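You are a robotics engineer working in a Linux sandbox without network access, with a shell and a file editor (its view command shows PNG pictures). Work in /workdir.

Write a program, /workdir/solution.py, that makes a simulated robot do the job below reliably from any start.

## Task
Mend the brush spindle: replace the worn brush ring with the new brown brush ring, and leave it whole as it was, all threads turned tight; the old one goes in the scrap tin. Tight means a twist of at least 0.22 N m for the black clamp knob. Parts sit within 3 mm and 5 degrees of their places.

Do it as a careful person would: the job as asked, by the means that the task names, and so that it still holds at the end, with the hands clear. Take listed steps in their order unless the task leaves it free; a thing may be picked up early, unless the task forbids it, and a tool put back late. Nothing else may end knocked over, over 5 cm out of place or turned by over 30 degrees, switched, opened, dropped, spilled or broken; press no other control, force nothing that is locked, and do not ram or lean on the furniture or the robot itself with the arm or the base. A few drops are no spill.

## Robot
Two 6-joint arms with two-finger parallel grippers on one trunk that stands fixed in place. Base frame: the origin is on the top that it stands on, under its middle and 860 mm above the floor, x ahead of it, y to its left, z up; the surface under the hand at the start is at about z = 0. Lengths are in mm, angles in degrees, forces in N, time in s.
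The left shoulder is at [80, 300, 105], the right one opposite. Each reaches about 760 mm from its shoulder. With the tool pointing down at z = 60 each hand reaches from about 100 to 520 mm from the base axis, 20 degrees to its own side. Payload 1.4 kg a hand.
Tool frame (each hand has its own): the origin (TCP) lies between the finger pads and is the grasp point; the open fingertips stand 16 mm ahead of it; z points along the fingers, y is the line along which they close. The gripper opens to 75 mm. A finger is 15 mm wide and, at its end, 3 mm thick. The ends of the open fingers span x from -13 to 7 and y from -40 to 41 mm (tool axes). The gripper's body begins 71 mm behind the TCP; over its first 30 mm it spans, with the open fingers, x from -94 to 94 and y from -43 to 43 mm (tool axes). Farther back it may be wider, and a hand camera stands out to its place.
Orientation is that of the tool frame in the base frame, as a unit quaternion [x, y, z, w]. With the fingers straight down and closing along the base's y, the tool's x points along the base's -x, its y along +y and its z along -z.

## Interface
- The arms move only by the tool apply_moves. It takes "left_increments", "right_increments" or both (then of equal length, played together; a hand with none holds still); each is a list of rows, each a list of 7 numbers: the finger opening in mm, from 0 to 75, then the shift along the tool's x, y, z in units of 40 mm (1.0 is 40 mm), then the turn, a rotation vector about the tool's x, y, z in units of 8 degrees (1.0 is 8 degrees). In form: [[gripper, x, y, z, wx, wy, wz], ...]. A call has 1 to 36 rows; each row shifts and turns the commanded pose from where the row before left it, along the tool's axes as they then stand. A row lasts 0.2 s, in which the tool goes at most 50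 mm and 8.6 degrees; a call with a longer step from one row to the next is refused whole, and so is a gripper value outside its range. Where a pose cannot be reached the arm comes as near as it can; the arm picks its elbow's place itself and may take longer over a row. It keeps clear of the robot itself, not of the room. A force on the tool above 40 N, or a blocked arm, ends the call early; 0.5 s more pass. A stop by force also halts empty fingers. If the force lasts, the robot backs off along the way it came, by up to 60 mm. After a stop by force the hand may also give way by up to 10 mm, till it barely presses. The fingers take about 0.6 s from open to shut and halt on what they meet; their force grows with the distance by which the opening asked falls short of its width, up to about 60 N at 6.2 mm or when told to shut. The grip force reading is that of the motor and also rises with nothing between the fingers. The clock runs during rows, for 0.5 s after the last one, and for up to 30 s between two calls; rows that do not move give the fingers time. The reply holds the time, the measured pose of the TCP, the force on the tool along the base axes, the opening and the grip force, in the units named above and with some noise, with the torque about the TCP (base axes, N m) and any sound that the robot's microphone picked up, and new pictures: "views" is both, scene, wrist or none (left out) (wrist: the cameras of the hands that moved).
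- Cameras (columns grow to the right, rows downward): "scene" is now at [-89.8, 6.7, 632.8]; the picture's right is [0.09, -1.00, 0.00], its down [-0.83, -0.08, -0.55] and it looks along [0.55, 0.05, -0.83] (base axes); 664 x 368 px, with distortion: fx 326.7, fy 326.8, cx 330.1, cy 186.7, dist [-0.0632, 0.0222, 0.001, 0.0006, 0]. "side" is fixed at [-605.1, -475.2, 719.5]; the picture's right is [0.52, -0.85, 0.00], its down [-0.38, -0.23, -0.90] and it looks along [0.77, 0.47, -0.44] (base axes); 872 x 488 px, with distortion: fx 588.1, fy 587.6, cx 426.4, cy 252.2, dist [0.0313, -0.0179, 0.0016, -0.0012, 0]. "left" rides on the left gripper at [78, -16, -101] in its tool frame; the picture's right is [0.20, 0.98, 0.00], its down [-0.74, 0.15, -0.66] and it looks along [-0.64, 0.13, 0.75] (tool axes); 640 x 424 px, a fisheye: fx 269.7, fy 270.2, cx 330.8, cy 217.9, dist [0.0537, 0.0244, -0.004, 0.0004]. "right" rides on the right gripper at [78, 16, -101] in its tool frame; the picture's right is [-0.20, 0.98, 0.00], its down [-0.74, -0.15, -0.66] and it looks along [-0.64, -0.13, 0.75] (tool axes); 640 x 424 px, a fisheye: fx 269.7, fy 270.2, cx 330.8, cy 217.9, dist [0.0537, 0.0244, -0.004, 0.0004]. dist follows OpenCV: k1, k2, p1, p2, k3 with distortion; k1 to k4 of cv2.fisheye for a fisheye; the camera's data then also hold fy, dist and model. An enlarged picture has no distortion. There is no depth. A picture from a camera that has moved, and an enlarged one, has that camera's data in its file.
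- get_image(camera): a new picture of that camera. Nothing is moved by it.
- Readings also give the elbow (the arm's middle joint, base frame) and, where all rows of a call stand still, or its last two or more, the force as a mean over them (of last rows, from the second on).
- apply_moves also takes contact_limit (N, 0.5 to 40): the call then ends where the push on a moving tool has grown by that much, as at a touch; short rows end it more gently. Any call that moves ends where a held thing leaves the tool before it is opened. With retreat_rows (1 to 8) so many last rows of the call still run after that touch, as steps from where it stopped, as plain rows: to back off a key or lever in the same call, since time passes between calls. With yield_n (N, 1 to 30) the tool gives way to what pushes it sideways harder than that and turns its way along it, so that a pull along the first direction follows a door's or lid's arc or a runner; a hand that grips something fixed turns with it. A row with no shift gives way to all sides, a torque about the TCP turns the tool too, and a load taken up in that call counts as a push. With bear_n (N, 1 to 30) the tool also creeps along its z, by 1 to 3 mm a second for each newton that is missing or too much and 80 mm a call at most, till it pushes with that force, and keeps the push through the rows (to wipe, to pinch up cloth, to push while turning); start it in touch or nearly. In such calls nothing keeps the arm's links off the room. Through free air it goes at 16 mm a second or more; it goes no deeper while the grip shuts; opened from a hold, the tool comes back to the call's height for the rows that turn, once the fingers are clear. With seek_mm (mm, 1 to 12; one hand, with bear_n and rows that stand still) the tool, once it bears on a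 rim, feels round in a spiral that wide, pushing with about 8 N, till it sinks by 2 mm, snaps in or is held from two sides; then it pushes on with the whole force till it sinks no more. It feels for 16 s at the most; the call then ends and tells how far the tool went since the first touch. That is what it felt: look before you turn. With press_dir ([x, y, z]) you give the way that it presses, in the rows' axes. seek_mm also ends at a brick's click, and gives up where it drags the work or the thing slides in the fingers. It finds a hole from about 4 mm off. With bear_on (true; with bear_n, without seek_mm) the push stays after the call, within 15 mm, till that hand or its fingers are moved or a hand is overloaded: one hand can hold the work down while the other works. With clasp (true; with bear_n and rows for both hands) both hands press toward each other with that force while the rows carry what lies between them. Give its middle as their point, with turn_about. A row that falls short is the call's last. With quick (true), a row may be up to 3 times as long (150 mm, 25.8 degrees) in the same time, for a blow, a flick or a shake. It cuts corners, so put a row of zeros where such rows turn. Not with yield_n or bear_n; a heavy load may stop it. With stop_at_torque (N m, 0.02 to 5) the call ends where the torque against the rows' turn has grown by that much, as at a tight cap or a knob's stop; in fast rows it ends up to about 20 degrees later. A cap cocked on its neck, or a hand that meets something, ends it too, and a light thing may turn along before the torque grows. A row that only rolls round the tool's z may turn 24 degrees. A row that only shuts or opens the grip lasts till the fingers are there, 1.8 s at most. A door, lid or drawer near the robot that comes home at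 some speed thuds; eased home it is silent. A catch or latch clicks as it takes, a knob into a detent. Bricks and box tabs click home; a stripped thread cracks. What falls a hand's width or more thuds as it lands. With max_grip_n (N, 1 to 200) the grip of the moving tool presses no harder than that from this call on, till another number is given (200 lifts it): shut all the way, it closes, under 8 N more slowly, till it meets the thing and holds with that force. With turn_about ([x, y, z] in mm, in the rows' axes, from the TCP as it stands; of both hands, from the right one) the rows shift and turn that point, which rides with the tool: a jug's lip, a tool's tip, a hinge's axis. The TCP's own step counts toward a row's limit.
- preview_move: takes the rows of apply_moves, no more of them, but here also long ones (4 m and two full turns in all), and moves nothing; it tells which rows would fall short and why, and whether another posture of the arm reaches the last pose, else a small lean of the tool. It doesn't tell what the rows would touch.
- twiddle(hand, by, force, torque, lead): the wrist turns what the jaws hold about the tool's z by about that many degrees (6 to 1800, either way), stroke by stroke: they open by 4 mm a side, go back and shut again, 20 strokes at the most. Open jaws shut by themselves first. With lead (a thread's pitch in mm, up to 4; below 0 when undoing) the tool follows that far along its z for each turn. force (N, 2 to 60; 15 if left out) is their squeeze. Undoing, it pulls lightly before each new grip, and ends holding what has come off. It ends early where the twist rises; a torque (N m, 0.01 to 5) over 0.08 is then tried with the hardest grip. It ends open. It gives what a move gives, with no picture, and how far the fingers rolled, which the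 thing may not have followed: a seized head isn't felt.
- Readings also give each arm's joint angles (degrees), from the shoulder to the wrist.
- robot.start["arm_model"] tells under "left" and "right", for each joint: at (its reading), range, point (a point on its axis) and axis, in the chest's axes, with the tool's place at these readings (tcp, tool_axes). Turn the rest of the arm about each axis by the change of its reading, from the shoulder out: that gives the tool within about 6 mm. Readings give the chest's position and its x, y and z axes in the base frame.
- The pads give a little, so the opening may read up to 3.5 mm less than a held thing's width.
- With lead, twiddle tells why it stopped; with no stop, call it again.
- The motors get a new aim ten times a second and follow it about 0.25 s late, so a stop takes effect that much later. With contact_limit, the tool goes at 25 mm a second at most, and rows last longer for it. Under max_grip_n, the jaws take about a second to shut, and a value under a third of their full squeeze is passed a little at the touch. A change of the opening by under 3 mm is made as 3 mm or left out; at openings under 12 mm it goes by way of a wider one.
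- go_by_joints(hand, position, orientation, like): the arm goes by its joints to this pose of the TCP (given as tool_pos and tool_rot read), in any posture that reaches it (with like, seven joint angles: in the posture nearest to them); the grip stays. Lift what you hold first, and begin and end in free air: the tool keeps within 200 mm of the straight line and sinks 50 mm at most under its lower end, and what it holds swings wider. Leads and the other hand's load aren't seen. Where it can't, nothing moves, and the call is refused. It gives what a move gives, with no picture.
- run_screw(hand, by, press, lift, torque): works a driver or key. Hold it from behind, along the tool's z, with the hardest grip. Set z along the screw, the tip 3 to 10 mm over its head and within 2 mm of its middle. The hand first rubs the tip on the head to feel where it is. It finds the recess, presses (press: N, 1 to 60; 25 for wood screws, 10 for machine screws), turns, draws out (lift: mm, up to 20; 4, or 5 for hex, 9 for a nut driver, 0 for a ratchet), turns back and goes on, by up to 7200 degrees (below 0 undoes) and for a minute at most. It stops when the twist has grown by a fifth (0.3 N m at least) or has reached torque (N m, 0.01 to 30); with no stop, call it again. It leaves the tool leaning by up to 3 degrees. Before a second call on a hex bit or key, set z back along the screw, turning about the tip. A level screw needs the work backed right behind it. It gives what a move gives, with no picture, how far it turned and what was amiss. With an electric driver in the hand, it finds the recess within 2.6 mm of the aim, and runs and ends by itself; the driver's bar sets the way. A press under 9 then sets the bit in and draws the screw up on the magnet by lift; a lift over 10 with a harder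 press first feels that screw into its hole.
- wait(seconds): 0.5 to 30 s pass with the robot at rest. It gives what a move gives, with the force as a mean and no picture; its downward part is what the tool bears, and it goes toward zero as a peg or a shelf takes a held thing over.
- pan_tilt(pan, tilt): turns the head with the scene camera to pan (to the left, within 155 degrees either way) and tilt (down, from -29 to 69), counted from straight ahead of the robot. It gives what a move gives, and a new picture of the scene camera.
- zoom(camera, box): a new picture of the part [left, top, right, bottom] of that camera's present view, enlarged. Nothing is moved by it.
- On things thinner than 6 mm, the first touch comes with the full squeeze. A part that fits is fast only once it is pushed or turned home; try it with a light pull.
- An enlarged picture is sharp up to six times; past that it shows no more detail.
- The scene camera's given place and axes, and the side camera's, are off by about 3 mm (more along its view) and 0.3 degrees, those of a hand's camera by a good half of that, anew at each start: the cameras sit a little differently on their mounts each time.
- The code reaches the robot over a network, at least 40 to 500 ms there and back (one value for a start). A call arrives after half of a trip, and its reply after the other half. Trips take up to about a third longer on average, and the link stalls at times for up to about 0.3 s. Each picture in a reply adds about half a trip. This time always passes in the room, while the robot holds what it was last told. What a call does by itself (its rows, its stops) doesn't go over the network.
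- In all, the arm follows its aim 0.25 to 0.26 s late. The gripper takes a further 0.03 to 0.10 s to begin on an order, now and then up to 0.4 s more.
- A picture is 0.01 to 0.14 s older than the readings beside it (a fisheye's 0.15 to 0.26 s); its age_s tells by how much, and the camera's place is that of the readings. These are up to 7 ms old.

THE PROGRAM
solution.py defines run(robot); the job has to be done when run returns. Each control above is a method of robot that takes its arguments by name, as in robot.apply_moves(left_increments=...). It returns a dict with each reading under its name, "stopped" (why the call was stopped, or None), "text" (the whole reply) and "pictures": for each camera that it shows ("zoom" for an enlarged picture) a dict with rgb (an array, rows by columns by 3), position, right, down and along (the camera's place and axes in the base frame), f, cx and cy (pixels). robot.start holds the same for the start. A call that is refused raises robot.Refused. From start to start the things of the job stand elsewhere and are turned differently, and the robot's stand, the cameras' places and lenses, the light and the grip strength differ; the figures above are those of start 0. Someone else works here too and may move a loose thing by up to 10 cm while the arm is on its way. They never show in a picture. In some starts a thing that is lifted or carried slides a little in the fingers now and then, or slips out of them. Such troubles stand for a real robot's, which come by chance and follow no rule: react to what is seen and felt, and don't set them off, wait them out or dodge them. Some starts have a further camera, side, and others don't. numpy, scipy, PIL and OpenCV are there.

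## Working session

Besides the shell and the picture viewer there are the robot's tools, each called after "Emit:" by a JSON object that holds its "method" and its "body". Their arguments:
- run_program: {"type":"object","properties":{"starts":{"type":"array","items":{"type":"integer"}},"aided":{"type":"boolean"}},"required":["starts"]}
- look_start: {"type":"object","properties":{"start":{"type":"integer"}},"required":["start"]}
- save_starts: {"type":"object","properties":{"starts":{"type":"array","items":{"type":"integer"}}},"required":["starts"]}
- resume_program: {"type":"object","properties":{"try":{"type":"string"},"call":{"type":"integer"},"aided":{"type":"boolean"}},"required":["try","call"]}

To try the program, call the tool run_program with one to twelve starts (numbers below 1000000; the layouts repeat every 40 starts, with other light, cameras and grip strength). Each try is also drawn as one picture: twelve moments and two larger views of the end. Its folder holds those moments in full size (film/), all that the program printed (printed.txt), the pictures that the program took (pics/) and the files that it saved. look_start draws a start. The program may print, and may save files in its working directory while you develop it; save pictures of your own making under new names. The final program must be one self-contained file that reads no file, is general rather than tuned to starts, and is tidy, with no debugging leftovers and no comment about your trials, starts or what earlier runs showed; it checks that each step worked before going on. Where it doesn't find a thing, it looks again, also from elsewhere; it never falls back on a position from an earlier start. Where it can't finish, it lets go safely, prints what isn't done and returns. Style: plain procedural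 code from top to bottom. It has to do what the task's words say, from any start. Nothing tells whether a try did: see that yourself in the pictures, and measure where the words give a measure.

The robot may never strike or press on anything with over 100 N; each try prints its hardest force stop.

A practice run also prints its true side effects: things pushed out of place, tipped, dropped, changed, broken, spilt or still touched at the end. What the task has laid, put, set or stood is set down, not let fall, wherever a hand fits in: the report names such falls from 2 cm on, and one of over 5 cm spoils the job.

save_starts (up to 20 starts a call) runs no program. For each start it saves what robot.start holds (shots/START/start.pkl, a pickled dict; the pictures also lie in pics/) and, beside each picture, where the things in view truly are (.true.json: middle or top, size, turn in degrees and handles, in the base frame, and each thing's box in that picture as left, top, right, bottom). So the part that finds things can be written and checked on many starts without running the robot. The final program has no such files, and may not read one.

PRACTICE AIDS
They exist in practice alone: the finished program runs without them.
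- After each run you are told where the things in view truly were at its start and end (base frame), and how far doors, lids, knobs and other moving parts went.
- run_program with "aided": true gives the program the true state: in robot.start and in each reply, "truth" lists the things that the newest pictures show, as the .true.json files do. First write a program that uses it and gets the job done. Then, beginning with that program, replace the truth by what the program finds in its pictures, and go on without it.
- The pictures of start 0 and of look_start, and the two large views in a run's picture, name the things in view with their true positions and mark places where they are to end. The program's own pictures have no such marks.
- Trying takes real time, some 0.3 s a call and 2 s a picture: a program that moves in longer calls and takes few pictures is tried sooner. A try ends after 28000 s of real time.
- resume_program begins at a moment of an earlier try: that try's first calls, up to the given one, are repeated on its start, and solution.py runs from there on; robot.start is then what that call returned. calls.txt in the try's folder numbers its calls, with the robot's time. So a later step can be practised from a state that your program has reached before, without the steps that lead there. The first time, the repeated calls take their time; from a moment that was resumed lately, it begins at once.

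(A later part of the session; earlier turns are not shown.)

```bash
cd /workdir; mkdir -p dev view; python3 -c "
import json,glob
for s in range(40):
    th={}
    for c in ['scene','left','right','side']:
        try: d=json.load(open(f'shots/{s}/pics/000_{c}.true.json'))
        except: continue
        for t in d['things']: th[t['name']]=t
    print('==',s)
    for n,t in th.items():
        if any(k in n for k in ['ring','spindle','washer','knob','tin','tray']) and 'centre' in t: print('   ',n,t['centre'],t.get('size'),t.get('yaw'),t.get('foot_top_z'))
    print('      other:',[(n,t.get('centre')) for n,t in th.items() if not any(k in n for k in ['ring','spindle','washer','clamp knob','scrap','brush tray'])])
" | head -220
```

```text
== 0
    polisher spindle stand [295.0, 75.0, 80.0] [120.0, 120.0, 159.0] -90.0 [0.0, 159.0]
    brown brush ring [332.0, -188.0, 20.0] [75.0, 71.0, 31.0] -96.0 [4.0, 35.0]
    black brush ring [295.0, 75.0, 82.0] [75.0, 71.0, 31.0] -90.0 [67.0, 98.0]
    felt buffing ring [295.0, 75.0, 125.0] [75.0, 71.0, 31.0] -90.0 [110.0, 141.0]
    steel clamp washer [295.0, 75.0, 145.0] [36.0, 34.0, 9.0] -90.0 [141.0, 150.0]
    black clamp knob [295.0, 75.0, 160.0] [36.0, 34.0, 20.0] -90.0 [150.0, 170.0]
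    worn brush ring [295.0, 75.0, 40.0] [75.0, 71.0, 31.0] -90.0 [24.0, 55.0]
    scrap tin [340.0, 225.0, 14.0] [125.0, 125.0, 28.0] -90.0 [0.0, 28.0]
    brush tray [332.0, -140.0, 7.0] [200.0, 300.0, 13.0] -96.0 [0.0, 13.0]
      other: [('kitchen scale', [320.0, 390.0, 9.0]), ('nail brush', [520.0, 410.0, 18.0]), ('kitchen scale tare button', [234.0, 335.0, 19.0]), ('peg jaw', [561.0, -171.0, 9.0]), ('sprung peg', [571.0, -251.0, 9.0])]
== 1
    polisher spindle stand [245.0, 125.0, 80.0] [120.0, 120.0, 159.0] -90.0 [0.0, 159.0]
    brown brush ring [285.0, -146.0, 20.0] [75.0, 71.0, 31.0] -83.0 [4.0, 35.0]
    black brush ring [245.0, 125.0, 82.0] [75.0, 71.0, 31.0] -90.0 [67.0, 98.0]
    felt buffing ring [245.0, 125.0, 125.0] [75.0, 71.0, 31.0] -90.0 [110.0, 141.0]
    steel clamp washer [245.0, 125.0, 145.0] [36.0, 34.0, 9.0] -90.0 [141.0, 150.0]
    black clamp knob [245.0, 125.0, 160.0] [36.0, 34.0, 20.0] -90.0 [150.0, 170.0]
    worn brush ring [245.0, 125.0, 40.0] [75.0, 71.0, 31.0] -90.0 [24.0, 55.0]
    scrap tin [290.0, 275.0, 14.0] [125.0, 125.0, 28.0] -90.0 [0.0, 28.0]
      other: [('peg jaw', [511.0, -121.0, 9.0]), ('sprung peg', [521.0, -119.0, 9.0]), ('laundry liquid bottle', [570.0, 230.0, 104.0]), ('distilled water bottle', [580.0, 340.0, 99.0]), ('nail brush', [470.0, 460.0, 18.0])]
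== 2
    polisher spindle stand [295.0, 75.0, 80.0] [120.0, 120.0, 159.0] -90.0 [0.0, 159.0]
    brown brush ring [351.0, -204.0, 20.0] [75.0, 71.0, 31.0] -92.0 [4.0, 35.0]
    black brush ring [295.0, 75.0, 82.0] [75.0, 71.0, 31.0] -90.0 [67.0, 98.0]
    felt buffing ring [295.0, 75.0, 125.0] [75.0, 71.0, 31.0] -90.0 [110.0, 141.0]
    steel clamp washer [295.0, 75.0, 145.0] [36.0, 34.0, 9.0] -90.0 [141.0, 150.0]
    black clamp knob [295.0, 75.0, 160.0] [36.0, 34.0, 20.0] -90.0 [150.0, 170.0]
    worn brush ring [295.0, 75.0, 40.0] [75.0, 71.0, 31.0] -90.0 [24.0, 55.0]
    scrap tin [340.0, 225.0, 14.0] [125.0, 125.0, 28.0] -90.0 [0.0, 28.0]
    brush tray [348.0, -157.0, 7.0] [200.0, 300.0, 13.0] -92.0 [0.0, 13.0]
      other: [('kitchen scale', [320.0, 390.0, 9.0]), ('nail brush', [520.0, 410.0, 18.0]), ('kitchen scale tare button', [234.0, 335.0, 19.0]), ('peg jaw', [562.0, -254.0, 9.0]), ('sprung peg', [571.0, -251.0, 9.0]), ('distilled water bottle', [630.0, 290.0, 99.0])]
== 3
    polisher spindle stand [295.0, 75.0, 80.0] [120.0, 120.0, 159.0] -90.0 [0.0, 159.0]
    brown brush ring [291.0, -211.0, 20.0] [75.0, 71.0, 31.0] -82.0 [4.0, 35.0]
    black brush ring [295.0, 75.0, 82.0] [75.0, 71.0, 31.0] -90.0 [67.0, 98.0]
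    felt buffing ring [295.0, 75.0, 125.0] [75.0, 71.0, 31.0] -90.0 [110.0, 141.0]
    steel clamp washer [295.0, 75.0, 145.0] [36.0, 34.0, 9.0] -90.0 [141.0, 150.0]
    black clamp knob [295.0, 75.0, 160.0] [36.0, 34.0, 20.0] -90.0 [150.0, 170.0]
    worn brush ring [295.0, 75.0, 40.0] [75.0, 71.0, 31.0] -90.0 [24.0, 55.0]
    scrap tin [340.0, 225.0, 14.0] [125.0, 125.0, 28.0] -90.0 [0.0, 28.0]
    brush tray [280.0, -165.0, 7.0] [200.0, 300.0, 13.0] -82.0 [0.0, 13.0]
      other: [('kitchen scale', [320.0, 390.0, 9.0]), ('nail brush', [520.0, 410.0, 18.0]), ('kitchen scale tare button', [234.0, 335.0, 19.0]), ('peg jaw', [561.0, -171.0, 9.0]), ('sprung peg', [571.0, -251.0, 9.0])]
== 4
    polisher spindle stand [295.0, 75.0, 80.0] [120.0, 120.0, 159.0] -90.0 [0.0, 159.0]
    brown brush ring [289.0, -178.0, 20.0] [75.0, 71.0, 31.0] -91.0 [4.0, 35.0]
    black brush ring [295.0, 75.0, 82.0] [75.0, 71.0, 31.0] -90.0 [67.0, 98.0]
    felt buffing ring [295.0, 75.0, 125.0] [75.0, 71.0, 31.0] -90.0 [110.0, 141.0]
    steel clamp washer [295.0, 75.0, 145.0] [36.0, 34.0, 9.0] -90.0 [141.0, 150.0]
    black clamp knob [295.0, 75.0, 160.0] [36.0, 34.0, 20.0] -90.0 [150.0, 170.0]
    worn brush ring [295.0, 75.0, 40.0] [75.0, 71.0, 31.0] -90.0 [24.0, 55.0]
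    scrap tin [340.0, 225.0, 14.0] [125.0, 125.0, 28.0] -90.0 [0.0, 28.0]
    brush tray [285.0, -131.0, 7.0] [200.0, 300.0, 13.0] -91.0 [0.0, 13.0]
      other: [('kitchen scale', [320.0, 390.0, 9.0]), ('kitchen scale tare button', [234.0, 335.0, 19.0]), ('nail brush', [520.0, 410.0, 18.0]), ('peg jaw', [561.0, -171.0, 9.0]), ('sprung peg', [571.0, -251.0, 9.0])]
== 5
    polisher spindle stand [295.0, 125.0, 80.0] [120.0, 120.0, 159.0] -90.0 [0.0, 159.0]
    brown brush ring [284.0, -153.0, 20.0] [75.0, 71.0, 31.0] -98.0 [4.0, 35.0]
    black brush ring [295.0, 125.0, 82.0] [75.0, 71.0, 31.0] -90.0 [67.0, 98.0]
    felt buffing ring [295.0, 125.0, 125.0] [75.0, 71.0, 31.0] -90.0 [110.0, 141.0]
    steel clamp washer [295.0, 125.0, 145.0] [36.0, 34.0, 9.0] -90.0 [141.0, 150.0]
    black clamp knob [295.0, 125.0, 160.0] [36.0, 34.0, 20.0] -90.0 [150.0, 170.0]
    worn brush ring [295.0, 125.0, 40.0] [75.0, 71.0, 31.0] -90.0 [24.0, 55.0]
    scrap tin [340.0, 275.0, 14.0] [125.0, 125.0, 28.0] -90.0 [0.0, 28.0]
    brush tray [286.0, -106.0, 7.0] [200.0, 300.0, 13.0] -98.0 [0.0, 13.0]
      other: [('red spacer', [295.0, 125.0, 104.0]), ('kitchen scale', [320.0, 440.0, 9.0]), ('peg jaw', [562.0, -204.0, 9.0]), ('kitchen scale tare button', [234.0, 385.0, 19.0]), ('sprung peg', [571.0, -201.0, 9.0])]
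== 6
    polisher spindle stand [295.0, 75.0, 80.0] [120.0, 120.0, 159.0] -90.0 [0.0, 159.0]
    brown brush ring [339.0, -202.0, 20.0] [75.0, 71.0, 31.0] -99.0 [4.0, 35.0]
    black brush ring [295.0, 75.0, 82.0] [75.0, 71.0, 31.0] -90.0 [67.0, 98.0]
    felt buffing ring [295.0, 75.0, 125.0] [75.0, 71.0, 31.0] -90.0 [110.0, 141.0]
    steel clamp washer [295.0, 75.0, 145.0] [36.0, 34.0, 9.0] -90.0 [141.0, 150.0]
    black clamp knob [295.0, 75.0, 160.0] [36.0, 34.0, 20.0] -90.0 [150.0, 170.0]
    worn brush ring [295.0, 75.0, 40.0] [75.0, 71.0, 31.0] -90.0 [24.0, 55.0]
    scrap tin [340.0, 225.0, 14.0] [125.0, 125.0, 28.0] -90.0 [0.0, 28.0]
    brush tray [342.0, -155.0, 7.0] [200.0, 300.0, 13.0] -99.0 [0.0, 13.0]
      other: [('kitchen scale', [320.0, 390.0, 9.0]), ('nail brush', [520.0, 410.0, 18.0]), ('kitchen scale tare button', [234.0, 335.0, 19.0]), ('peg jaw', [584.0, -253.0, 9.0]), ('sprung peg', [571.0, -251.0, 9.0])]
== 7
    polisher spindle stand [295.0, 75.0, 80.0] [120.0, 120.0, 159.0] -90.0 [0.0, 159.0]
    brown brush ring [288.0, -213.0, 20.0] [75.0, 71.0, 31.0] -104.0 [4.0, 35.0]
    black brush ring [295.0, 75.0, 82.0] [75.0, 71.0, 31.0] -90.0 [67.0, 98.0]
    felt buffing ring [295.0, 75.0, 125.0] [75.0, 71.0, 31.0] -90.0 [110.0, 141.0]
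    steel clamp washer [295.0, 75.0, 145.0] [36.0, 34.0, 9.0] -90.0 [141.0, 150.0]
    black clamp knob [295.0, 75.0, 160.0] [36.0, 34.0, 20.0] -90.0 [150.0, 170.0]
    worn brush ring [295.0, 75.0, 40.0] [75.0, 71.0, 31.0] -90.0 [24.0, 55.0]
    scrap tin [340.0, 225.0, 14.0] [125.0, 125.0, 28.0] -90.0 [0.0, 28.0]
    brush tray [294.0, -166.0, 7.0] [200.0, 300.0, 13.0] -104.0 [0.0, 13.0]
      other: [('kitchen scale', [320.0, 390.0, 9.0]), ('nail brush', [520.0, 410.0, 18.0]), ('kitchen scale tare button', [234.0, 335.0, 19.0]), ('peg jaw', [584.0, -253.0, 9.0]), ('sprung peg', [571.0, -251.0, 9.0])]
== 8
    polisher spindle stand [295.0, 75.0, 80.0] [120.0, 120.0, 159.0] -90.0 [0.0, 159.0]
    brown brush ring [281.0, -202.0, 20.0] [75.0, 71.0, 31.0] -84.0 [4.0, 35.0]
    black brush ring [295.0, 75.0, 82.0] [75.0, 71.0, 31.0] -90.0 [67.0, 98.0]
    felt buffing ring [295.0, 75.0, 125.0] [75.0, 71.0, 31.0] -90.0 [110.0, 141.0]
    steel clamp washer [295.0, 75.0, 145.0] [36.0, 34.0, 9.0] -90.0 [141.0, 150.0]
    black clamp knob [295.0, 75.0, 160.0] [36.0, 34.0, 20.0] -90.0 [150.0, 170.0]
    worn brush ring [295.0, 75.0, 40.0] [75.0, 71.0, 31.0] -90.0 [24.0, 55.0]
    scrap tin [340.0, 225.0, 14.0] [125.0, 125.0, 28.0] -90.0 [0.0, 28.0]
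    brush tray [271.0, -156.0, 7.0] [200.0, 300.0, 13.0] -84.0 [0.0, 13.0]
      other: [('kitchen scale', [320.0, 390.0, 9.0]), ('nail brush', [520.0, 410.0, 18.0]), ('kitchen scale tare button', [234.0, 335.0, 19.0]), ('peg jaw', [584.0, -253.0, 9.0]), ('sprung peg', [571.0, -251.0, 9.0])]
== 9
    polisher spindle stand [295.0, 75.0, 80.0] [120.0, 120.0, 159.0] -90.0 [0.0, 159.0]
    brown brush ring [294.0, -205.0, 20.0] [75.0, 71.0, 31.0] -92.0 [4.0, 35.0]
    black brush ring [295.0, 75.0, 82.0] [75.0, 71.0, 31.0] -90.0 [67.0, 98.0]
    felt buffing ring [295.0, 75.0, 125.0] [75.0, 71.0, 31.0] -90.0 [110.0, 141.0]
    steel clamp washer [295.0, 75.0, 145.0] [36.0, 34.0, 9.0] -90.0 [141.0, 150.0]
    black clamp knob [295.0, 75.0, 160.0] [36.0, 34.0, 20.0] -90.0 [150.0, 170.0]
    worn brush ring [295.0, 75.0, 40.0] [75.0, 71.0, 31.0] -90.0 [24.0, 55.0]
    scrap tin [340.0, 225.0, 14.0] [125.0, 125.0, 28.0] -90.0 [0.0, 28.0]
    brush tray [290.0, -158.0, 7.0] [200.0, 300.0, 13.0] -92.0 [0.0, 13.0]
      other: [('kitchen scale', [320.0, 390.0, 9.0]), ('nail brush', [520.0, 410.0, 18.0]), ('kitchen scale tare button', [234.0, 335.0, 19.0]), ('peg jaw', [561.0, -171.0, 9.0]), ('sprung peg', [571.0, -251.0, 9.0])]
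== 10
    polisher spindle stand [295.0, 75.0, 80.0] [120.0, 120.0, 159.0] -90.0 [0.0, 159.0]
    brown brush ring [341.0, -181.0, 20.0] [75.0, 71.0, 31.0] -93.0 [4.0, 35.0]
    black brush ring [295.0, 75.0, 82.0] [75.0, 71.0, 31.0] -90.0 [67.0, 98.0]
    felt buffing ring [295.0, 75.0, 125.0] [75.0, 71.0, 31.0] -90.0 [110.0, 141.0]
    steel clamp washer [295.0, 75.0, 145.0] [36.0, 34.0, 9.0] -90.0 [141.0, 150.0]
    black clamp knob [295.0, 75.0, 160.0] [36.0, 34.0, 20.0] -90.0 [150.0, 170.0]
    worn brush ring [295.0, 75.0, 40.0] [75.0, 71.0, 31.0] -90.0 [24.0, 55.0]
    scrap tin [340.0, 225.0, 14.0] [125.0, 125.0, 28.0] -90.0 [0.0, 28.0]
    brush tray [339.0, -134.0, 7.0] [200.0, 300.0, 13.0] -93.0 [0.0, 13.0]
      other: [('kitchen scale', [320.0, 390.0, 9.0]), ('nail brush', [520.0, 410.0, 18.0]), ('kitchen scale tare button', [234.0, 335.0, 19.0]), ('peg jaw', [584.0, -253.0, 9.0]), ('sprung peg', [571.0, -251.0, 9.0])]
== 11
    polisher spindle stand [295.0, 75.0, 80.0] [120.0, 120.0, 159.0] -90.0 [0.0, 159.0]
    brown brush ring [285.0, -182.0, 20.0] [75.0, 71.0, 31.0] -87.0 [4.0, 35.0]
    black brush ring [295.0, 75.0, 82.0] [75.0, 71.0, 31.0] -90.0 [67.0, 98.0]
    felt buffing ring [295.0, 75.0, 125.0] [75.0, 71.0, 31.0] -90.0 [110.0, 141.0]
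    steel clamp washer [295.0, 75.0, 145.0] [36.0, 34.0, 9.0] -90.0 [141.0, 150.0]
    black clamp knob [295.0, 75.0, 160.0] [36.0, 34.0, 20.0] -90.0 [150.0, 170.0]
    worn brush ring [295.0, 75.0, 40.0] [75.0, 71.0, 31.0] -90.0 [24.0, 55.0]
    scrap tin [340.0, 225.0, 14.0] [125.0, 125.0, 28.0] -90.0 [0.0, 28.0]
      other: [('kitchen scale', [320.0, 390.0, 9.0]), ('nail brush', [520.0, 410.0, 18.0]), ('kitchen scale tare button', [234.0, 335.0, 19.0]), ('peg jaw', [584.0, -253.0, 9.0]), ('sprung peg', [593.0, -251.0, 9.0])]
== 12
    polisher spindle stand [295.0, 75.0, 80.0] [120.0, 120.0, 159.0] -90.0 [0.0, 159.0]
    brown brush ring [348.0, -213.0, 20.0] [75.0, 71.0, 31.0] -89.0 [4.0, 35.0]
    black brush ring [295.0, 75.0, 82.0] [75.0, 71.0, 31.0] -90.0 [67.0, 98.0]
    felt buffing ring [295.0, 75.0, 125.0] [75.0, 71.0, 31.0] -90.0 [110.0, 141.0]
    steel clamp washer [295.0, 75.0, 145.0] [36.0, 34.0, 9.0] -90.0 [141.0, 150.0]
    black clamp knob [295.0, 75.0, 160.0] [36.0, 34.0, 20.0] -90.0 [150.0, 170.0]
    worn brush ring [295.0, 75.0, 40.0] [75.0, 71.0, 31.0] -90.0 [24.0, 55.0]
    scrap tin [340.0, 225.0, 14.0] [125.0, 125.0, 28.0] -90.0 [0.0, 28.0]
    brush tray [342.0, -166.0, 7.0] [200.0, 300.0, 13.0] -89.0 [0.0, 13.0]
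      other: [('kitchen scale', [320.0, 390.0, 9.0]), ('kitchen scale tare button', [234.0, 335.0, 19.0]), ('nail brush', [520.0, 410.0, 18.0]), ('peg jaw', [561.0, -171.0, 9.0]), ('sprung peg', [571.0, -251.0, 9.0])]
== 13
    polisher spindle stand [295.0, 75.0, 80.0] [120.0, 120.0, 159.0] -90.0 [0.0, 159.0]
    brown brush ring [340.0, -197.0, 20.0] [75.0, 71.0, 31.0] -79.0 [4.0, 35.0]
    black brush ring [295.0, 75.0, 82.0] [75.0, 71.0, 31.0] -90.0 [67.0, 98.0]
    felt buffing ring [295.0, 75.0, 125.0] [75.0, 71.0, 31.0] -90.0 [110.0, 141.0]
    steel clamp washer [295.0, 75.0, 145.0] [36.0, 34.0, 9.0] -90.0 [141.0, 150.0]
    black clamp knob [295.0, 75.0, 160.0] [36.0, 34.0, 20.0] -90.0 [150.0, 170.0]
    worn brush ring [295.0, 75.0, 40.0] [75.0, 71.0, 31.0] -90.0 [24.0, 55.0]
    scrap tin [340.0, 225.0, 14.0] [125.0, 125.0, 28.0] -90.0 [0.0, 28.0]
    brush tray [327.0, -152.0, 7.0] [200.0, 300.0, 13.0] -79.0 [0.0, 13.0]
      other: [('red spacer', [295.0, 75.0, 104.0]), ('kitchen scale', [320.0, 390.0, 9.0]), ('nail brush', [520.0, 410.0, 18.0]), ('kitchen scale tare button', [234.0, 335.0, 19.0]), ('peg jaw', [562.0, -254.0, 9.0])]
== 14
    polisher spindle stand [295.0, 75.0, 80.0] [120.0, 120.0, 159.0] -90.0 [0.0, 159.0]
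    brown brush ring [303.0, -211.0, 20.0] [75.0, 71.0, 31.0] -102.0 [4.0, 35.0]
    black brush ring [295.0, 75.0, 82.0] [75.0, 71.0, 31.0] -90.0 [67.0, 98.0]
    felt buffing ring [295.0, 75.0, 125.0] [75.0, 71.0, 31.0] -90.0 [110.0, 141.0]
    steel clamp washer [295.0, 75.0, 145.0] [36.0, 34.0, 9.0] -90.0 [141.0, 150.0]
    black clamp knob [295.0, 75.0, 160.0] [36.0, 34.0, 20.0] -90.0 [150.0, 170.0]
    worn brush ring [295.0, 75.0, 40.0] [75.0, 71.0, 31.0] -90.0 [24.0, 55.0]
    scrap tin [340.0, 225.0, 14.0] [125.0, 125.0, 28.0] -90.0 [0.0, 28.0]
    brush tray [308.0, -164.0, 7.0] [200.0, 300.0, 13.0] -102.0 [0.0, 13.0]
      other: [('kitchen scale', [320.0, 390.0, 9.0]), ('nail brush', [520.0, 410.0, 18.0]), ('kitchen scale tare button', [234.0, 335.0, 19.0]), ('peg jaw', [561.0, -171.0, 9.0]), ('sprung peg', [571.0, -251.0, 9.0])]
== 15
    polisher spindle stand [295.0, 75.0, 80.0] [120.0, 120.0, 159.0] -90.0 [0.0, 159.0]
    brown brush ring [359.0, -184.0, 20.0] [75.0, 71.0, 31.0] -90.0 [4.0, 35.0]
    black brush ring [295.0, 75.0, 82.0] [75.0, 71.0, 31.0] -90.0 [67.0, 98.0]
    felt buffing ring [295.0, 75.0, 125.0] [75.0, 71.0, 31.0] -90.0 [110.0, 141.0]
    steel clamp washer [295.0, 75.0, 145.0] [36.0, 34.0, 9.0] -90.0 [141.0, 150.0]
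    black clamp knob [295.0, 75.0, 160.0] [36.0, 34.0, 20.0] -90.0 [150.0, 170.0]
    worn brush ring [295.0, 75.0, 40.0] [75.0, 71.0, 31.0] -90.0 [24.0, 55.0]
    scrap tin [340.0, 225.0, 14.0] [125.0, 125.0, 28.0] -90.0 [0.0, 28.0]
    brush tray [355.0, -137.0, 7.0] [200.0, 300.0, 13.0] -90.0 [0.0, 13.0]
      other: [('kitchen scale', [320.0, 390.0, 9.0]), ('kitchen scale tare button', [234.0, 335.0, 19.0]), ('nail brush', [520.0, 410.0, 18.0]), ('peg jaw', [584.0, -253.0, 9.0]), ('sprung peg', [571.0, -251.0, 9.0])]
== 16
    polisher spindle stand [295.0, 75.0, 80.0] [120.0, 120.0, 159.0] -90.0 [0.0, 159.0]
    brown brush ring [339.0, -199.0, 20.0] [75.0, 71.0, 31.0] -84.0 [4.0, 35.0]
    black brush ring [295.0, 75.0, 82.0] [75.0, 71.0, 31.0] -90.0 [67.0, 98.0]
    felt buffing ring [295.0, 75.0, 125.0] [75.0, 71.0, 31.0] -90.0 [110.0, 141.0]
    steel clamp washer [295.0, 75.0, 145.0] [36.0, 34.0, 9.0] -90.0 [141.0, 150.0]
    black clamp knob [295.0, 75.0, 160.0] [36.0, 34.0, 20.0] -90.0 [150.0, 170.0]
    worn brush ring [295.0, 75.0, 40.0] [75.0, 71.0, 31.0] -90.0 [24.0, 55.0]
    scrap tin [340.0, 225.0, 14.0] [125.0, 125.0, 28.0] -90.0 [0.0, 28.0]
    brush tray [329.0, -153.0, 7.0] [200.0, 300.0, 13.0] -84.0 [0.0, 13.0]
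      other: [('kitchen scale', [320.0, 390.0, 9.0]), ('nail brush', [520.0, 410.0, 18.0]), ('kitchen scale tare button', [234.0, 335.0, 19.0]), ('peg jaw', [584.0, -253.0, 9.0]), ('sprung peg', [571.0, -251.0, 9.0])]
== 17
    polisher spindle stand [295.0, 75.0, 80.0] [120.0, 120.0, 159.0] -90.0 [0.0, 159.0]
    brown brush ring [277.0, -202.0, 20.0] [75.0, 71.0, 31.0] -92.0 [4.0, 35.0]
    black brush ring [295.0, 75.0, 82.0] [75.0, 71.0, 31.0] -90.0 [67.0, 98.0]
    felt buffing ring [295.0, 75.0, 125.0] [75.0, 71.0, 31.0] -90.0 [110.0, 141.0]
    steel clamp washer [295.0, 75.0, 145.0] [36.0, 34.0, 9.0] -90.0 [141.0, 150.0]
    black clamp knob [295.0, 75.0, 160.0] [36.0, 34.0, 20.0] -90.0 [150.0, 170.0]
    worn brush ring [295.0, 75.0, 40.0] [75.0, 71.0, 31.0] -90.0 [24.0, 55.0]
    scrap tin [340.0, 225.0, 14.0] [125.0, 125.0, 28.0] -90.0 [0.0, 28.0]
    brush tray [274.0, -155.0, 7.0] [200.0, 300.0, 13.0] -92.0 [0.0, 13.0]
      other: [('kitchen scale', [320.0, 390.0, 9.0]), ('kitchen scale tare button', [234.0, 335.0, 19.0]), ('nail brush', [520.0, 410.0, 18.0]), ('peg jaw', [584.0, -253.0, 9.0]), ('sprung peg', [571.0, -251.0, 9.0])]
== 18
    polisher spindle stand [295.0, 75.0, 80.0] [120.0, 120.0, 159.0] -90.0 [0.0, 159.0]
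    brown brush ring [332.0, -192.0, 20.0] [75.0, 71.0, 31.0] -83.0 [4.0, 35.0]
    black brush ring [295.0, 75.0, 82.0] [75.0, 71.0, 31.0] -90.0 [67.0, 98.0]
    felt buffing ring [295.0, 75.0, 125.0] [75.0, 71.0, 31.0] -90.0 [110.0, 141.0]
    steel clamp washer [295.0, 75.0, 145.0] [36.0, 34.0, 9.0] -90.0 [141.0, 150.0]
    black clamp knob [295.0, 75.0, 160.0] [36.0, 34.0, 20.0] -90.0 [150.0, 170.0]
    worn brush ring [295.0, 75.0, 40.0] [75.0, 71.0, 31.0] -90.0 [24.0, 55.0]
    scrap tin [340.0, 225.0, 14.0] [125.0, 125.0, 28.0] -90.0 [0.0, 28.0]
    brush tray [321.0, -146.0, 7.0] [200.0, 300.0, 13.0] -83.0 [0.0, 13.0]
      other: [('kitchen scale', [320.0, 390.0, 9.0]), ('nail brush', [520.0, 410.0, 18.0]), ('kitchen scale tare button', [234.0, 335.0, 19.0]), ('peg jaw', [584.0, -253.0, 9.0]), ('sprung peg', [571.0, -251.0, 9.0])]
== 19
    polisher spindle stand [295.0, 75.0, 80.0] [120.0, 120.0, 159.0] -90.0 [0.0, 159.0]
    brown brush ring [286.0, -180.0, 20.0] [75.0, 71.0, 31.0] -93.0 [4.0, 35.0]
    black brush ring [295.0, 75.0, 82.0] [75.0, 71.0, 31.0] -90.0 [67.0, 98.0]
    felt buffing ring [295.0, 75.0, 125.0] [75.0, 71.0, 31.0] -90.0 [110.0, 141.0]
    steel clamp washer [295.0, 75.0, 145.0] [36.0, 34.0, 9.0] -90.0 [141.0, 150.0]
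    black clamp knob [295.0, 75.0, 160.0] [36.0, 34.0, 20.0] -90.0 [150.0, 170.0]
    worn brush ring [295.0, 75.0, 40.0] [75.0, 71.0, 31.0] -90.0 [24.0, 55.0]
    scrap tin [340.0, 225.0, 14.0] [125.0, 125.0, 28.0] -90.0 [0.0, 28.0]
    brush tray [284.0, -133.0, 7.0] [200.0, 300.0, 13.0] -93.0 [0.0, 13.0]
      other: [('red spacer', [295.0, 75.0, 61.0]), ('kitchen scale', [320.0, 390.0, 9.0]), ('nail brush', [520.0, 410.0, 18.0]), ('kitchen scale tare button', [234.0, 335.0, 19.0]), ('peg jaw', [562.0, -254.0, 9.0]), ('sprung peg', [571.0, -251.0, 9.0])]
== 20
    polisher spindle stand [295.0, 75.0, 80.0] [120.0, 120.0, 159.0] -90.0 [0.0, 159.0]Traceback (most recent call last):
  File "<string>", line 11, in <module>
    if any(k in n for k in ['ring','spindle','washer','knob','tin','tray']) and 'centre' in t: print('   ',n,t['centre'],t.get('size'),t.get('yaw'),t.get('foot_top_z'))
                                                                                               ~~~~~^^^^^^^^^^^^^^^^^^^^^^^^^^^^^^^^^^^^^^^^^^^^^^^^^^^^^^^^^^^^^^^^^^^^
BrokenPipeError: [Errno 32] Broken pipe
```

```bash
cd /workdir; python3 -c "
from PIL import Image
for k in range(0,40,8):
    W=Image.new('RGB',(664*2,368*4))
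    for i in range(8):
        im=Image.open(f'shots/{k+i}/pics/000_scene.png'); W.paste(im,((i%2)*664,(i//2)*368))
    W.save(f'view/sc{k}.png')
"
```

```text
(no output)
```

View /workdir/view/sc0.png

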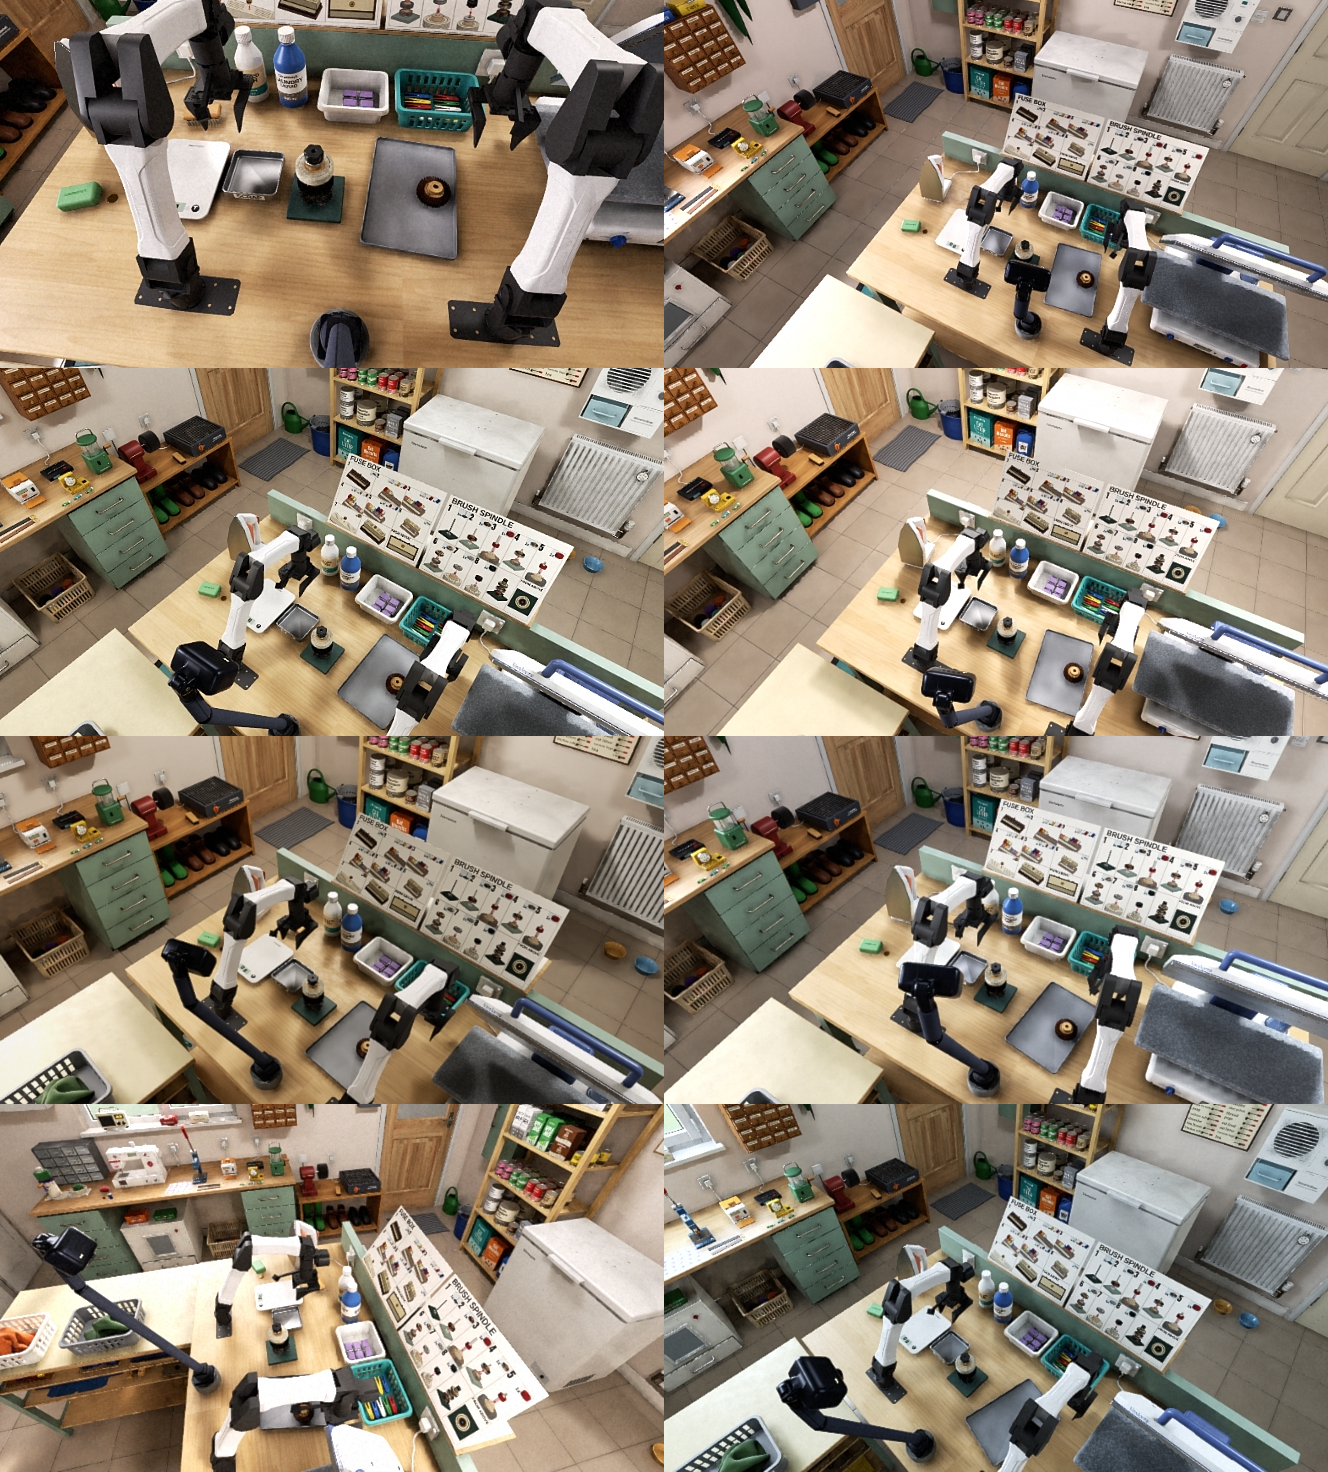

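```bash
cd /workdir; python3 -c "
import json,glob,pickle
for s in range(40):
    th={}
    for c in ['scene','left','right','side']:
        try: d=json.load(open(f'shots/{s}/pics/000_{c}.true.json'))
        except: continue
        for t in d['things']: th[t['name']]=t
    d=pickle.load(open(f'shots/{s}/start.pkl','rb'))
    g=lambda n: (th[n]['centre'][:2],th[n]['yaw']) if n in th else None
    print(s,g('polisher spindle stand'),g('brown brush ring'),g('brush tray'),g('scrap tin'),[t['centre'][2] for n,t in th.items() if 'centre' in t and ('ring' in n or 'spacer' in n) ], list(d['pictures'])[3:], d['pictures']['scene']['position'].tolist(), d['head pan, tilt'],d['left_tool_pos'])
    if 'red spacer' in th and s<14: print(th['red spacer'])
"
```

```text
0 ([295.0, 75.0], -90.0) ([332.0, -188.0], -96.0) ([332.0, -140.0], -96.0) ([340.0, 225.0], -90.0) [20.0, 82.0, 125.0, 40.0] ['side'] [-89.8, 6.7, 632.8] [5.4, 56.4] [397.4, 296.8, 112.3]Traceback (most recent call last):
  File "<string>", line 11, in <module>
    print(s,g('polisher spindle stand'),g('brown brush ring'),g('brush tray'),g('scrap tin'),[t['centre'][2] for n,t in th.items() if 'centre' in t and ('ring' in n or 'spacer' in n) ], list(d['pictures'])[3:], d['pictures']['scene']['position'].tolist(), d['head pan, tilt'],d['left_tool_pos'])
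                                                                                                                                                                                                                                                                ~^^^^^^^^^^^^^^^^^^
KeyError: 'head pan, tilt'
```

```bash
cd /workdir; python3 -c "
import json,glob,pickle
for s in range(40):
    th={}
    for c in ['scene','left','right','side']:
        try: d=json.load(open(f'shots/{s}/pics/000_{c}.true.json'))
        except: continue
        for t in d['things']: th[t['name']]=t
    d=pickle.load(open(f'shots/{s}/start.pkl','rb'))
    g=lambda n: (th[n]['centre'][:2],th[n]['yaw']) if n in th else None
    p=d['pictures']
    print(s,g('polisher spindle stand')[0],g('brown brush ring'),g('brush tray'),[t['centre'][2] for n,t in th.items() if 'centre' in t and ('spacer' in n) ], 'scene',p['scene']['position'].tolist(),p['scene']['f'],p['scene']['rgb'].shape[:2], d.get('head pan, tilt'),'side',p['side']['position'].tolist() if 'side' in p else None,p['side']['f'],d['left_tool_pos'])
    if 'red spacer' in th and s<14: print(th['red spacer'])
d=pickle.load(open('shots/1/start.pkl','rb'))
print(d['text'])
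print(list(d))
"
```

```text
0 [295.0, 75.0] ([332.0, -188.0], -96.0) ([332.0, -140.0], -96.0) [] scene [-89.8, 6.7, 632.8] 326.7 (368, 664) [5.4, 56.4] side [-605.1, -475.2, 719.5] 588.1 [397.4, 296.8, 112.3]
1 [245.0, 125.0] ([285.0, -146.0], -83.0) None [] scene [-465.7, -70.5, 1383.6] 349.3 (368, 664) None side [-172.4, -718.0, 582.1] 648.2 [397.1, 297.5, 114.2]
2 [295.0, 75.0] ([351.0, -204.0], -92.0) ([348.0, -157.0], -92.0) [] scene [-215.6, -346.1, 1287.3] 383.8 (368, 664) None side [286.3, -1199.1, 640.0] 670.8 [397.3, 296.5, 107.6]
3 [295.0, 75.0] ([291.0, -211.0], -82.0) ([280.0, -165.0], -82.0) [] scene [-293.8, -179.1, 1408.4] 378.6 (368, 664) None side [-364.3, -666.2, 592.9] 653.5 [397.4, 296.8, 113.6]
4 [295.0, 75.0] ([289.0, -178.0], -91.0) ([285.0, -131.0], -91.0) [] scene [-406.0, -654.3, 1389.1] 469.7 (368, 664) None side [-807.3, -352.8, 605.9] 582.4 [396.7, 296.6, 112.1]
5 [295.0, 125.0] ([284.0, -153.0], -98.0) ([286.0, -106.0], -98.0) [104.0] scene [-404.9, -265.9, 1196.2] 389.8 (368, 664) None side [-732.6, -411.1, 472.6] 670.8 [397.5, 296.5, 111.8]
{'name': 'red spacer', 'centre': [295.0, 125.0, 104.0], 'size': [26.0, 25.0, 12.0], 'yaw': -90.0, 'tilt': 0, 'foot_top_z': [98.0, 110.0], 'box': [516, 296, 531, 300]}
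6 [295.0, 75.0] ([339.0, -202.0], -99.0) ([342.0, -155.0], -99.0) [] scene [324.4, -650.4, 1068.3] 301.5 (368, 664) None side [-674.5, -460.1, 625.3] 593.1 [397.5, 296.5, 105.9]
7 [295.0, 75.0] ([288.0, -213.0], -104.0) ([294.0, -166.0], -104.0) [] scene [-96.6, -436.9, 1242.6] 340.3 (368, 664) None side [-610.4, -401.1, 862.8] 562.6 [398.4, 297.0, 117.8]
8 [295.0, 75.0] ([281.0, -202.0], -84.0) ([271.0, -156.0], -84.0) [] scene [-497.2, -1148.6, 1365.1] 469.7 (368, 664) None side [-861.9, -310.9, 573.9] 581.0 [397.3, 297.1, 113.7]
9 [295.0, 75.0] ([294.0, -205.0], -92.0) ([290.0, -158.0], -92.0) [] scene [-518.2, -365.8, 1029.8] 395.6 (368, 664) None side [-445.4, -1329.4, 1046.3] 670.8 [397.3, 296.5, 113.4]
10 [295.0, 75.0] ([341.0, -181.0], -93.0) ([339.0, -134.0], -93.0) [] scene [-390.8, -660.4, 1391.4] 469.7 (368, 664) None side [-593.0, -1250.6, 1083.4] 670.8 [397.8, 297.0, 115.8]
11 [295.0, 75.0] ([285.0, -182.0], -87.0) None [] scene [171.1, -863.1, 1360.8] 384.5 (368, 664) None side [-495.1, -908.6, 880.6] 670.8 [397.9, 297.0, 101.3]
12 [295.0, 75.0] ([348.0, -213.0], -89.0) ([342.0, -166.0], -89.0) [] scene [-444.9, -276.9, 1209.3] 389.3 (368, 664) None side [-932.3, -1118.9, 944.6] 670.8 [394.5, 296.6, 112.9]
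13 [295.0, 75.0] ([340.0, -197.0], -79.0) ([327.0, -152.0], -79.0) [104.0] scene [-443.1, -179.7, 1311.3] 378.5 (368, 664) None side [-844.0, -381.4, 391.2] 598.4 [397.6, 296.5, 113.7]
{'name': 'red spacer', 'centre': [295.0, 75.0, 104.0], 'size': [26.0, 25.0, 12.0], 'yaw': -90.0, 'tilt': 0, 'foot_top_z': [98.0, 110.0], 'box': [477, 301, 489, 305]}
14 [295.0, 75.0] ([303.0, -211.0], -102.0) ([308.0, -164.0], -102.0) [] scene [-84.2, 20.2, 643.2] 282.7 (368, 664) [14.9, 48.4] side [-702.0, -428.1, 651.6] 585.5 [397.3, 296.9, 113.3]
15 [295.0, 75.0] ([359.0, -184.0], -90.0) ([355.0, -137.0], -90.0) [] scene [-266.9, -350.0, 1252.6] 391.7 (368, 664) None side [-1142.0, -1008.1, 835.7] 670.8 [396.3, 296.6, 117.8]
16 [295.0, 75.0] ([339.0, -199.0], -84.0) ([329.0, -153.0], -84.0) [] scene [-389.1, -415.6, 1080.5] 405.4 (368, 664) None side [-485.9, -941.4, 808.2] 670.8 [397.3, 296.9, 113.3]
17 [295.0, 75.0] ([277.0, -202.0], -92.0) ([274.0, -155.0], -92.0) [] scene [-264.1, -328.3, 1278.4] 373.3 (368, 664) None side [1389.2, -505.2, 812.7] 559.5 [395.0, 296.9, 114.4]
18 [295.0, 75.0] ([332.0, -192.0], -83.0) ([321.0, -146.0], -83.0) [] scene [1331.1, -163.6, 1327.9] 355.3 (368, 664) None side [-261.4, -283.6, 1327.9] 531.1 [397.4, 296.1, 108.3]
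19 [295.0, 75.0] ([286.0, -180.0], -93.0) ([284.0, -133.0], -93.0) [61.0] scene [-464.1, -224.3, 1250.9] 379.9 (368, 664) None side [-500.2, -927.0, 827.9] 670.8 [397.5, 296.8, 114.2]
20 [295.0, 75.0] ([319.0, -179.0], -87.0) ([312.0, -132.0], -87.0) [] scene [-93.4, -451.2, 1226.3] 360.7 (368, 664) None side [210.0, -1162.5, 747.6] 670.8 [398.1, 296.9, 103.1]
21 [295.0, 75.0] ([359.0, -192.0], -82.0) ([348.0, -146.0], -82.0) [] scene [-372.4, -783.8, 1231.3] 469.7 (368, 664) None side [-943.5, -1021.1, 1140.4] 670.8 [397.9, 296.7, 113.6]
22 [295.0, 75.0] ([342.0, -211.0], -81.0) ([330.0, -165.0], -81.0) [] scene [-360.2, -1198.7, 1374.9] 469.7 (368, 664) None side [-332.1, -593.5, 826.6] 669.6 [397.4, 296.9, 113.4]
23 [295.0, 75.0] ([321.0, -201.0], -92.0) ([317.0, -154.0], -92.0) [] scene [-152.5, -1053.6, 855.4] 469.7 (368, 664) None side [-1182.2, -1043.9, 617.4] 670.8 [396.9, 296.7, 110.1]
24 [295.0, 75.0] ([364.0, -180.0], -90.0) ([359.0, -133.0], -90.0) [] scene [-304.3, -456.4, 1090.6] 401.7 (368, 664) None side [-732.7, -416.0, 615.9] 589.9 [398.5, 296.8, 118.9]
25 [295.0, 75.0] ([325.0, -213.0], -86.0) ([317.0, -167.0], -86.0) [104.0] scene [1433.6, -105.2, 1301.7] 319.2 (368, 664) None side [-866.4, -338.0, 477.1] 590.0 [397.2, 300.2, 107.4]
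26 [295.0, 75.0] ([296.0, -207.0], -97.0) ([297.0, -159.0], -97.0) [] scene [-83.3, 1.0, 640.8] 259.8 (368, 664) [0.8, 50.2] side [-592.7, -864.8, 860.8] 670.8 [394.8, 296.7, 110.5]
27 [245.0, 125.0] ([253.0, -151.0], -86.0) None [] scene [-471.6, -362.7, 1056.2] 404.5 (368, 664) None side [-853.0, -1598.9, 1304.4] 670.8 [398.4, 296.8, 113.6]
28 [295.0, 75.0] ([354.0, -202.0], -80.0) ([341.0, -157.0], -80.0) [61.0] scene [-815.9, -403.2, 1343.9] 469.7 (368, 664) None side [-854.8, -341.1, 505.8] 589.1 [396.6, 297.1, 113.4]
29 [295.0, 75.0] ([306.0, -190.0], -84.0) ([295.0, -144.0], -84.0) [] scene [-276.1, -809.7, 1256.2] 469.7 (368, 664) None side [-582.1, -937.7, 671.5] 670.8 [395.3, 296.8, 113.6]
30 [295.0, 75.0] ([338.0, -205.0], -84.0) ([328.0, -159.0], -84.0) [] scene [61.6, -869.5, 1322.3] 401.9 (368, 664) None side [-610.7, -456.4, 752.6] 582.4 [398.7, 297.1, 115.1]
31 [245.0, 125.0] ([257.0, -153.0], -91.0) None [] scene [-146.9, -502.5, 1082.9] 357.6 (368, 664) None side [-541.1, -547.0, 593.1] 620.5 [396.3, 296.9, 114.0]
32 [295.0, 75.0] ([362.0, -181.0], -86.0) ([354.0, -135.0], -86.0) [104.0] scene [-296.8, -176.0, 1409.5] 389.5 (368, 664) None side [-818.9, -405.5, 388.6] 670.8 [397.1, 297.0, 111.1]
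33 [245.0, 125.0] ([281.0, -162.0], -96.0) ([281.0, -114.0], -96.0) [104.0] scene [-938.6, -235.5, 567.5] 411.5 (368, 664) None side [-511.0, -990.9, 494.6] 670.8 [398.6, 296.4, 116.5]
34 [295.0, 75.0] ([343.0, -185.0], -95.0) ([342.0, -138.0], -95.0) [] scene [172.7, -650.3, 1037.2] 337.1 (368, 664) None side [-149.4, -774.8, 521.4] 655.4 [396.9, 296.7, 112.5]
35 [245.0, 125.0] ([289.0, -159.0], -84.0) ([279.0, -113.0], -84.0) [] scene [-794.6, -442.7, 1312.0] 469.7 (368, 664) None side [-173.6, -1023.6, 823.3] 670.8 [397.3, 296.9, 104.8]
36 [295.0, 75.0] ([267.0, -176.0], -89.0) None [] scene [-376.3, -129.2, 1402.0] 347.0 (368, 664) None side [38.3, -1531.5, 842.8] 670.8 [397.8, 296.5, 117.2]
37 [295.0, 75.0] ([351.0, -208.0], -73.0) ([332.0, -165.0], -73.0) [] scene [-191.7, -405.2, 1232.1] 391.2 (368, 664) None side [-532.2, -1242.6, 1160.8] 670.8 [396.4, 296.7, 117.1]
38 [295.0, 75.0] ([328.0, -198.0], -91.0) ([324.0, -151.0], -91.0) [] scene [61.8, -867.0, 1326.1] 405.8 (368, 664) None side [-476.2, -965.5, 753.2] 670.8 [396.2, 296.7, 115.3]
39 [295.0, 75.0] ([353.0, -180.0], -93.0) ([350.0, -133.0], -93.0) [] scene [-418.5, -537.3, 847.4] 427.7 (368, 664) None side [-761.5, -1135.1, 1143.0] 670.8 [397.8, 296.5, 104.6]
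clock: 0.0
left_tool_pos: [397.1, 297.5, 114.2]
left_tool_rot: [0.0, 1.0, -0.001, -0.011]
left_contact_force: [-0.3, 0.8, 0.4]
left_moment: [0.03, 0.02, 0.01]
left_gripper_width: 75.0
left_grip_force: 0.1
left_joint angles: [0.4, 25.6, 0.0, 75.7, 79.8, 89.9, 0.4]
left_elbow: [194.0, 299.1, 342.9]
right_tool_pos: [388.2, -220.8, 121.2]
right_tool_rot: [0.001, 1.0, -0.002, -0.013]
right_contact_force: [-0.8, 0.0, -0.7]
right_moment: [-0.03, 0.04, 0.03]
right_gripper_width: 75.0
right_grip_force: 0.2
right_joint angles: [12.0, 25.9, 0.0, 73.8, 81.8, 89.9, 12.1]
right_elbow: [192.1, -271.9, 343.1]
chest position: [0.2, -0.1, 105.1]
chest axes: [[1.0, 0.0, 0.0], [0.0, 1.0, 0.0], [0.0, 0.0, 1.0]]
['stopped', 'text', 'clock', 'left_tool_pos', 'left_tool_rot', 'left_contact_force', 'left_moment', 'left_gripper_width', 'left_grip_force', 'left_joint angles', 'left_elbow', 'right_tool_pos', 'right_tool_rot', 'right_contact_force', 'right_moment', 'right_gripper_width', 'right_grip_force', 'right_joint angles', 'right_elbow', 'chest position', 'chest axes', 'pictures', 'arm_model']
```

```bash
cd /workdir; cat > solution.py <<'EOF'
import numpy as np
from PIL import Image
def run(robot):
    print([a for a in dir(robot) if not a.startswith('_')])
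    for name,cam,box in [('spindle_side','side',[370,250,480,360]),('poster','side',[570,85,790,245]),('ring_side','side',[505,320,585,390]),('spindle_scene','scene',[265,135,365,235]),('ring_scene','scene',[400,165,470,220])]:
        r=robot.zoom(camera=cam,box=box)
        p=r['pictures']['zoom']
        print(name,{k:(v if k!='rgb' else v.shape) for k,v in p.items()})
        Image.fromarray(p['rgb']).save(name+'.png')
    print(r['text'])
    print(list(r))
    print(r.get('truth'))
    r=robot.pan_tilt(pan=-15,tilt=25)
    r=robot.zoom(camera='scene',box=[200,60,460,260])
    Image.fromarray(r['pictures']['zoom']['rgb']).save('poster2.png')
EOF
```

```text
(no output)
```

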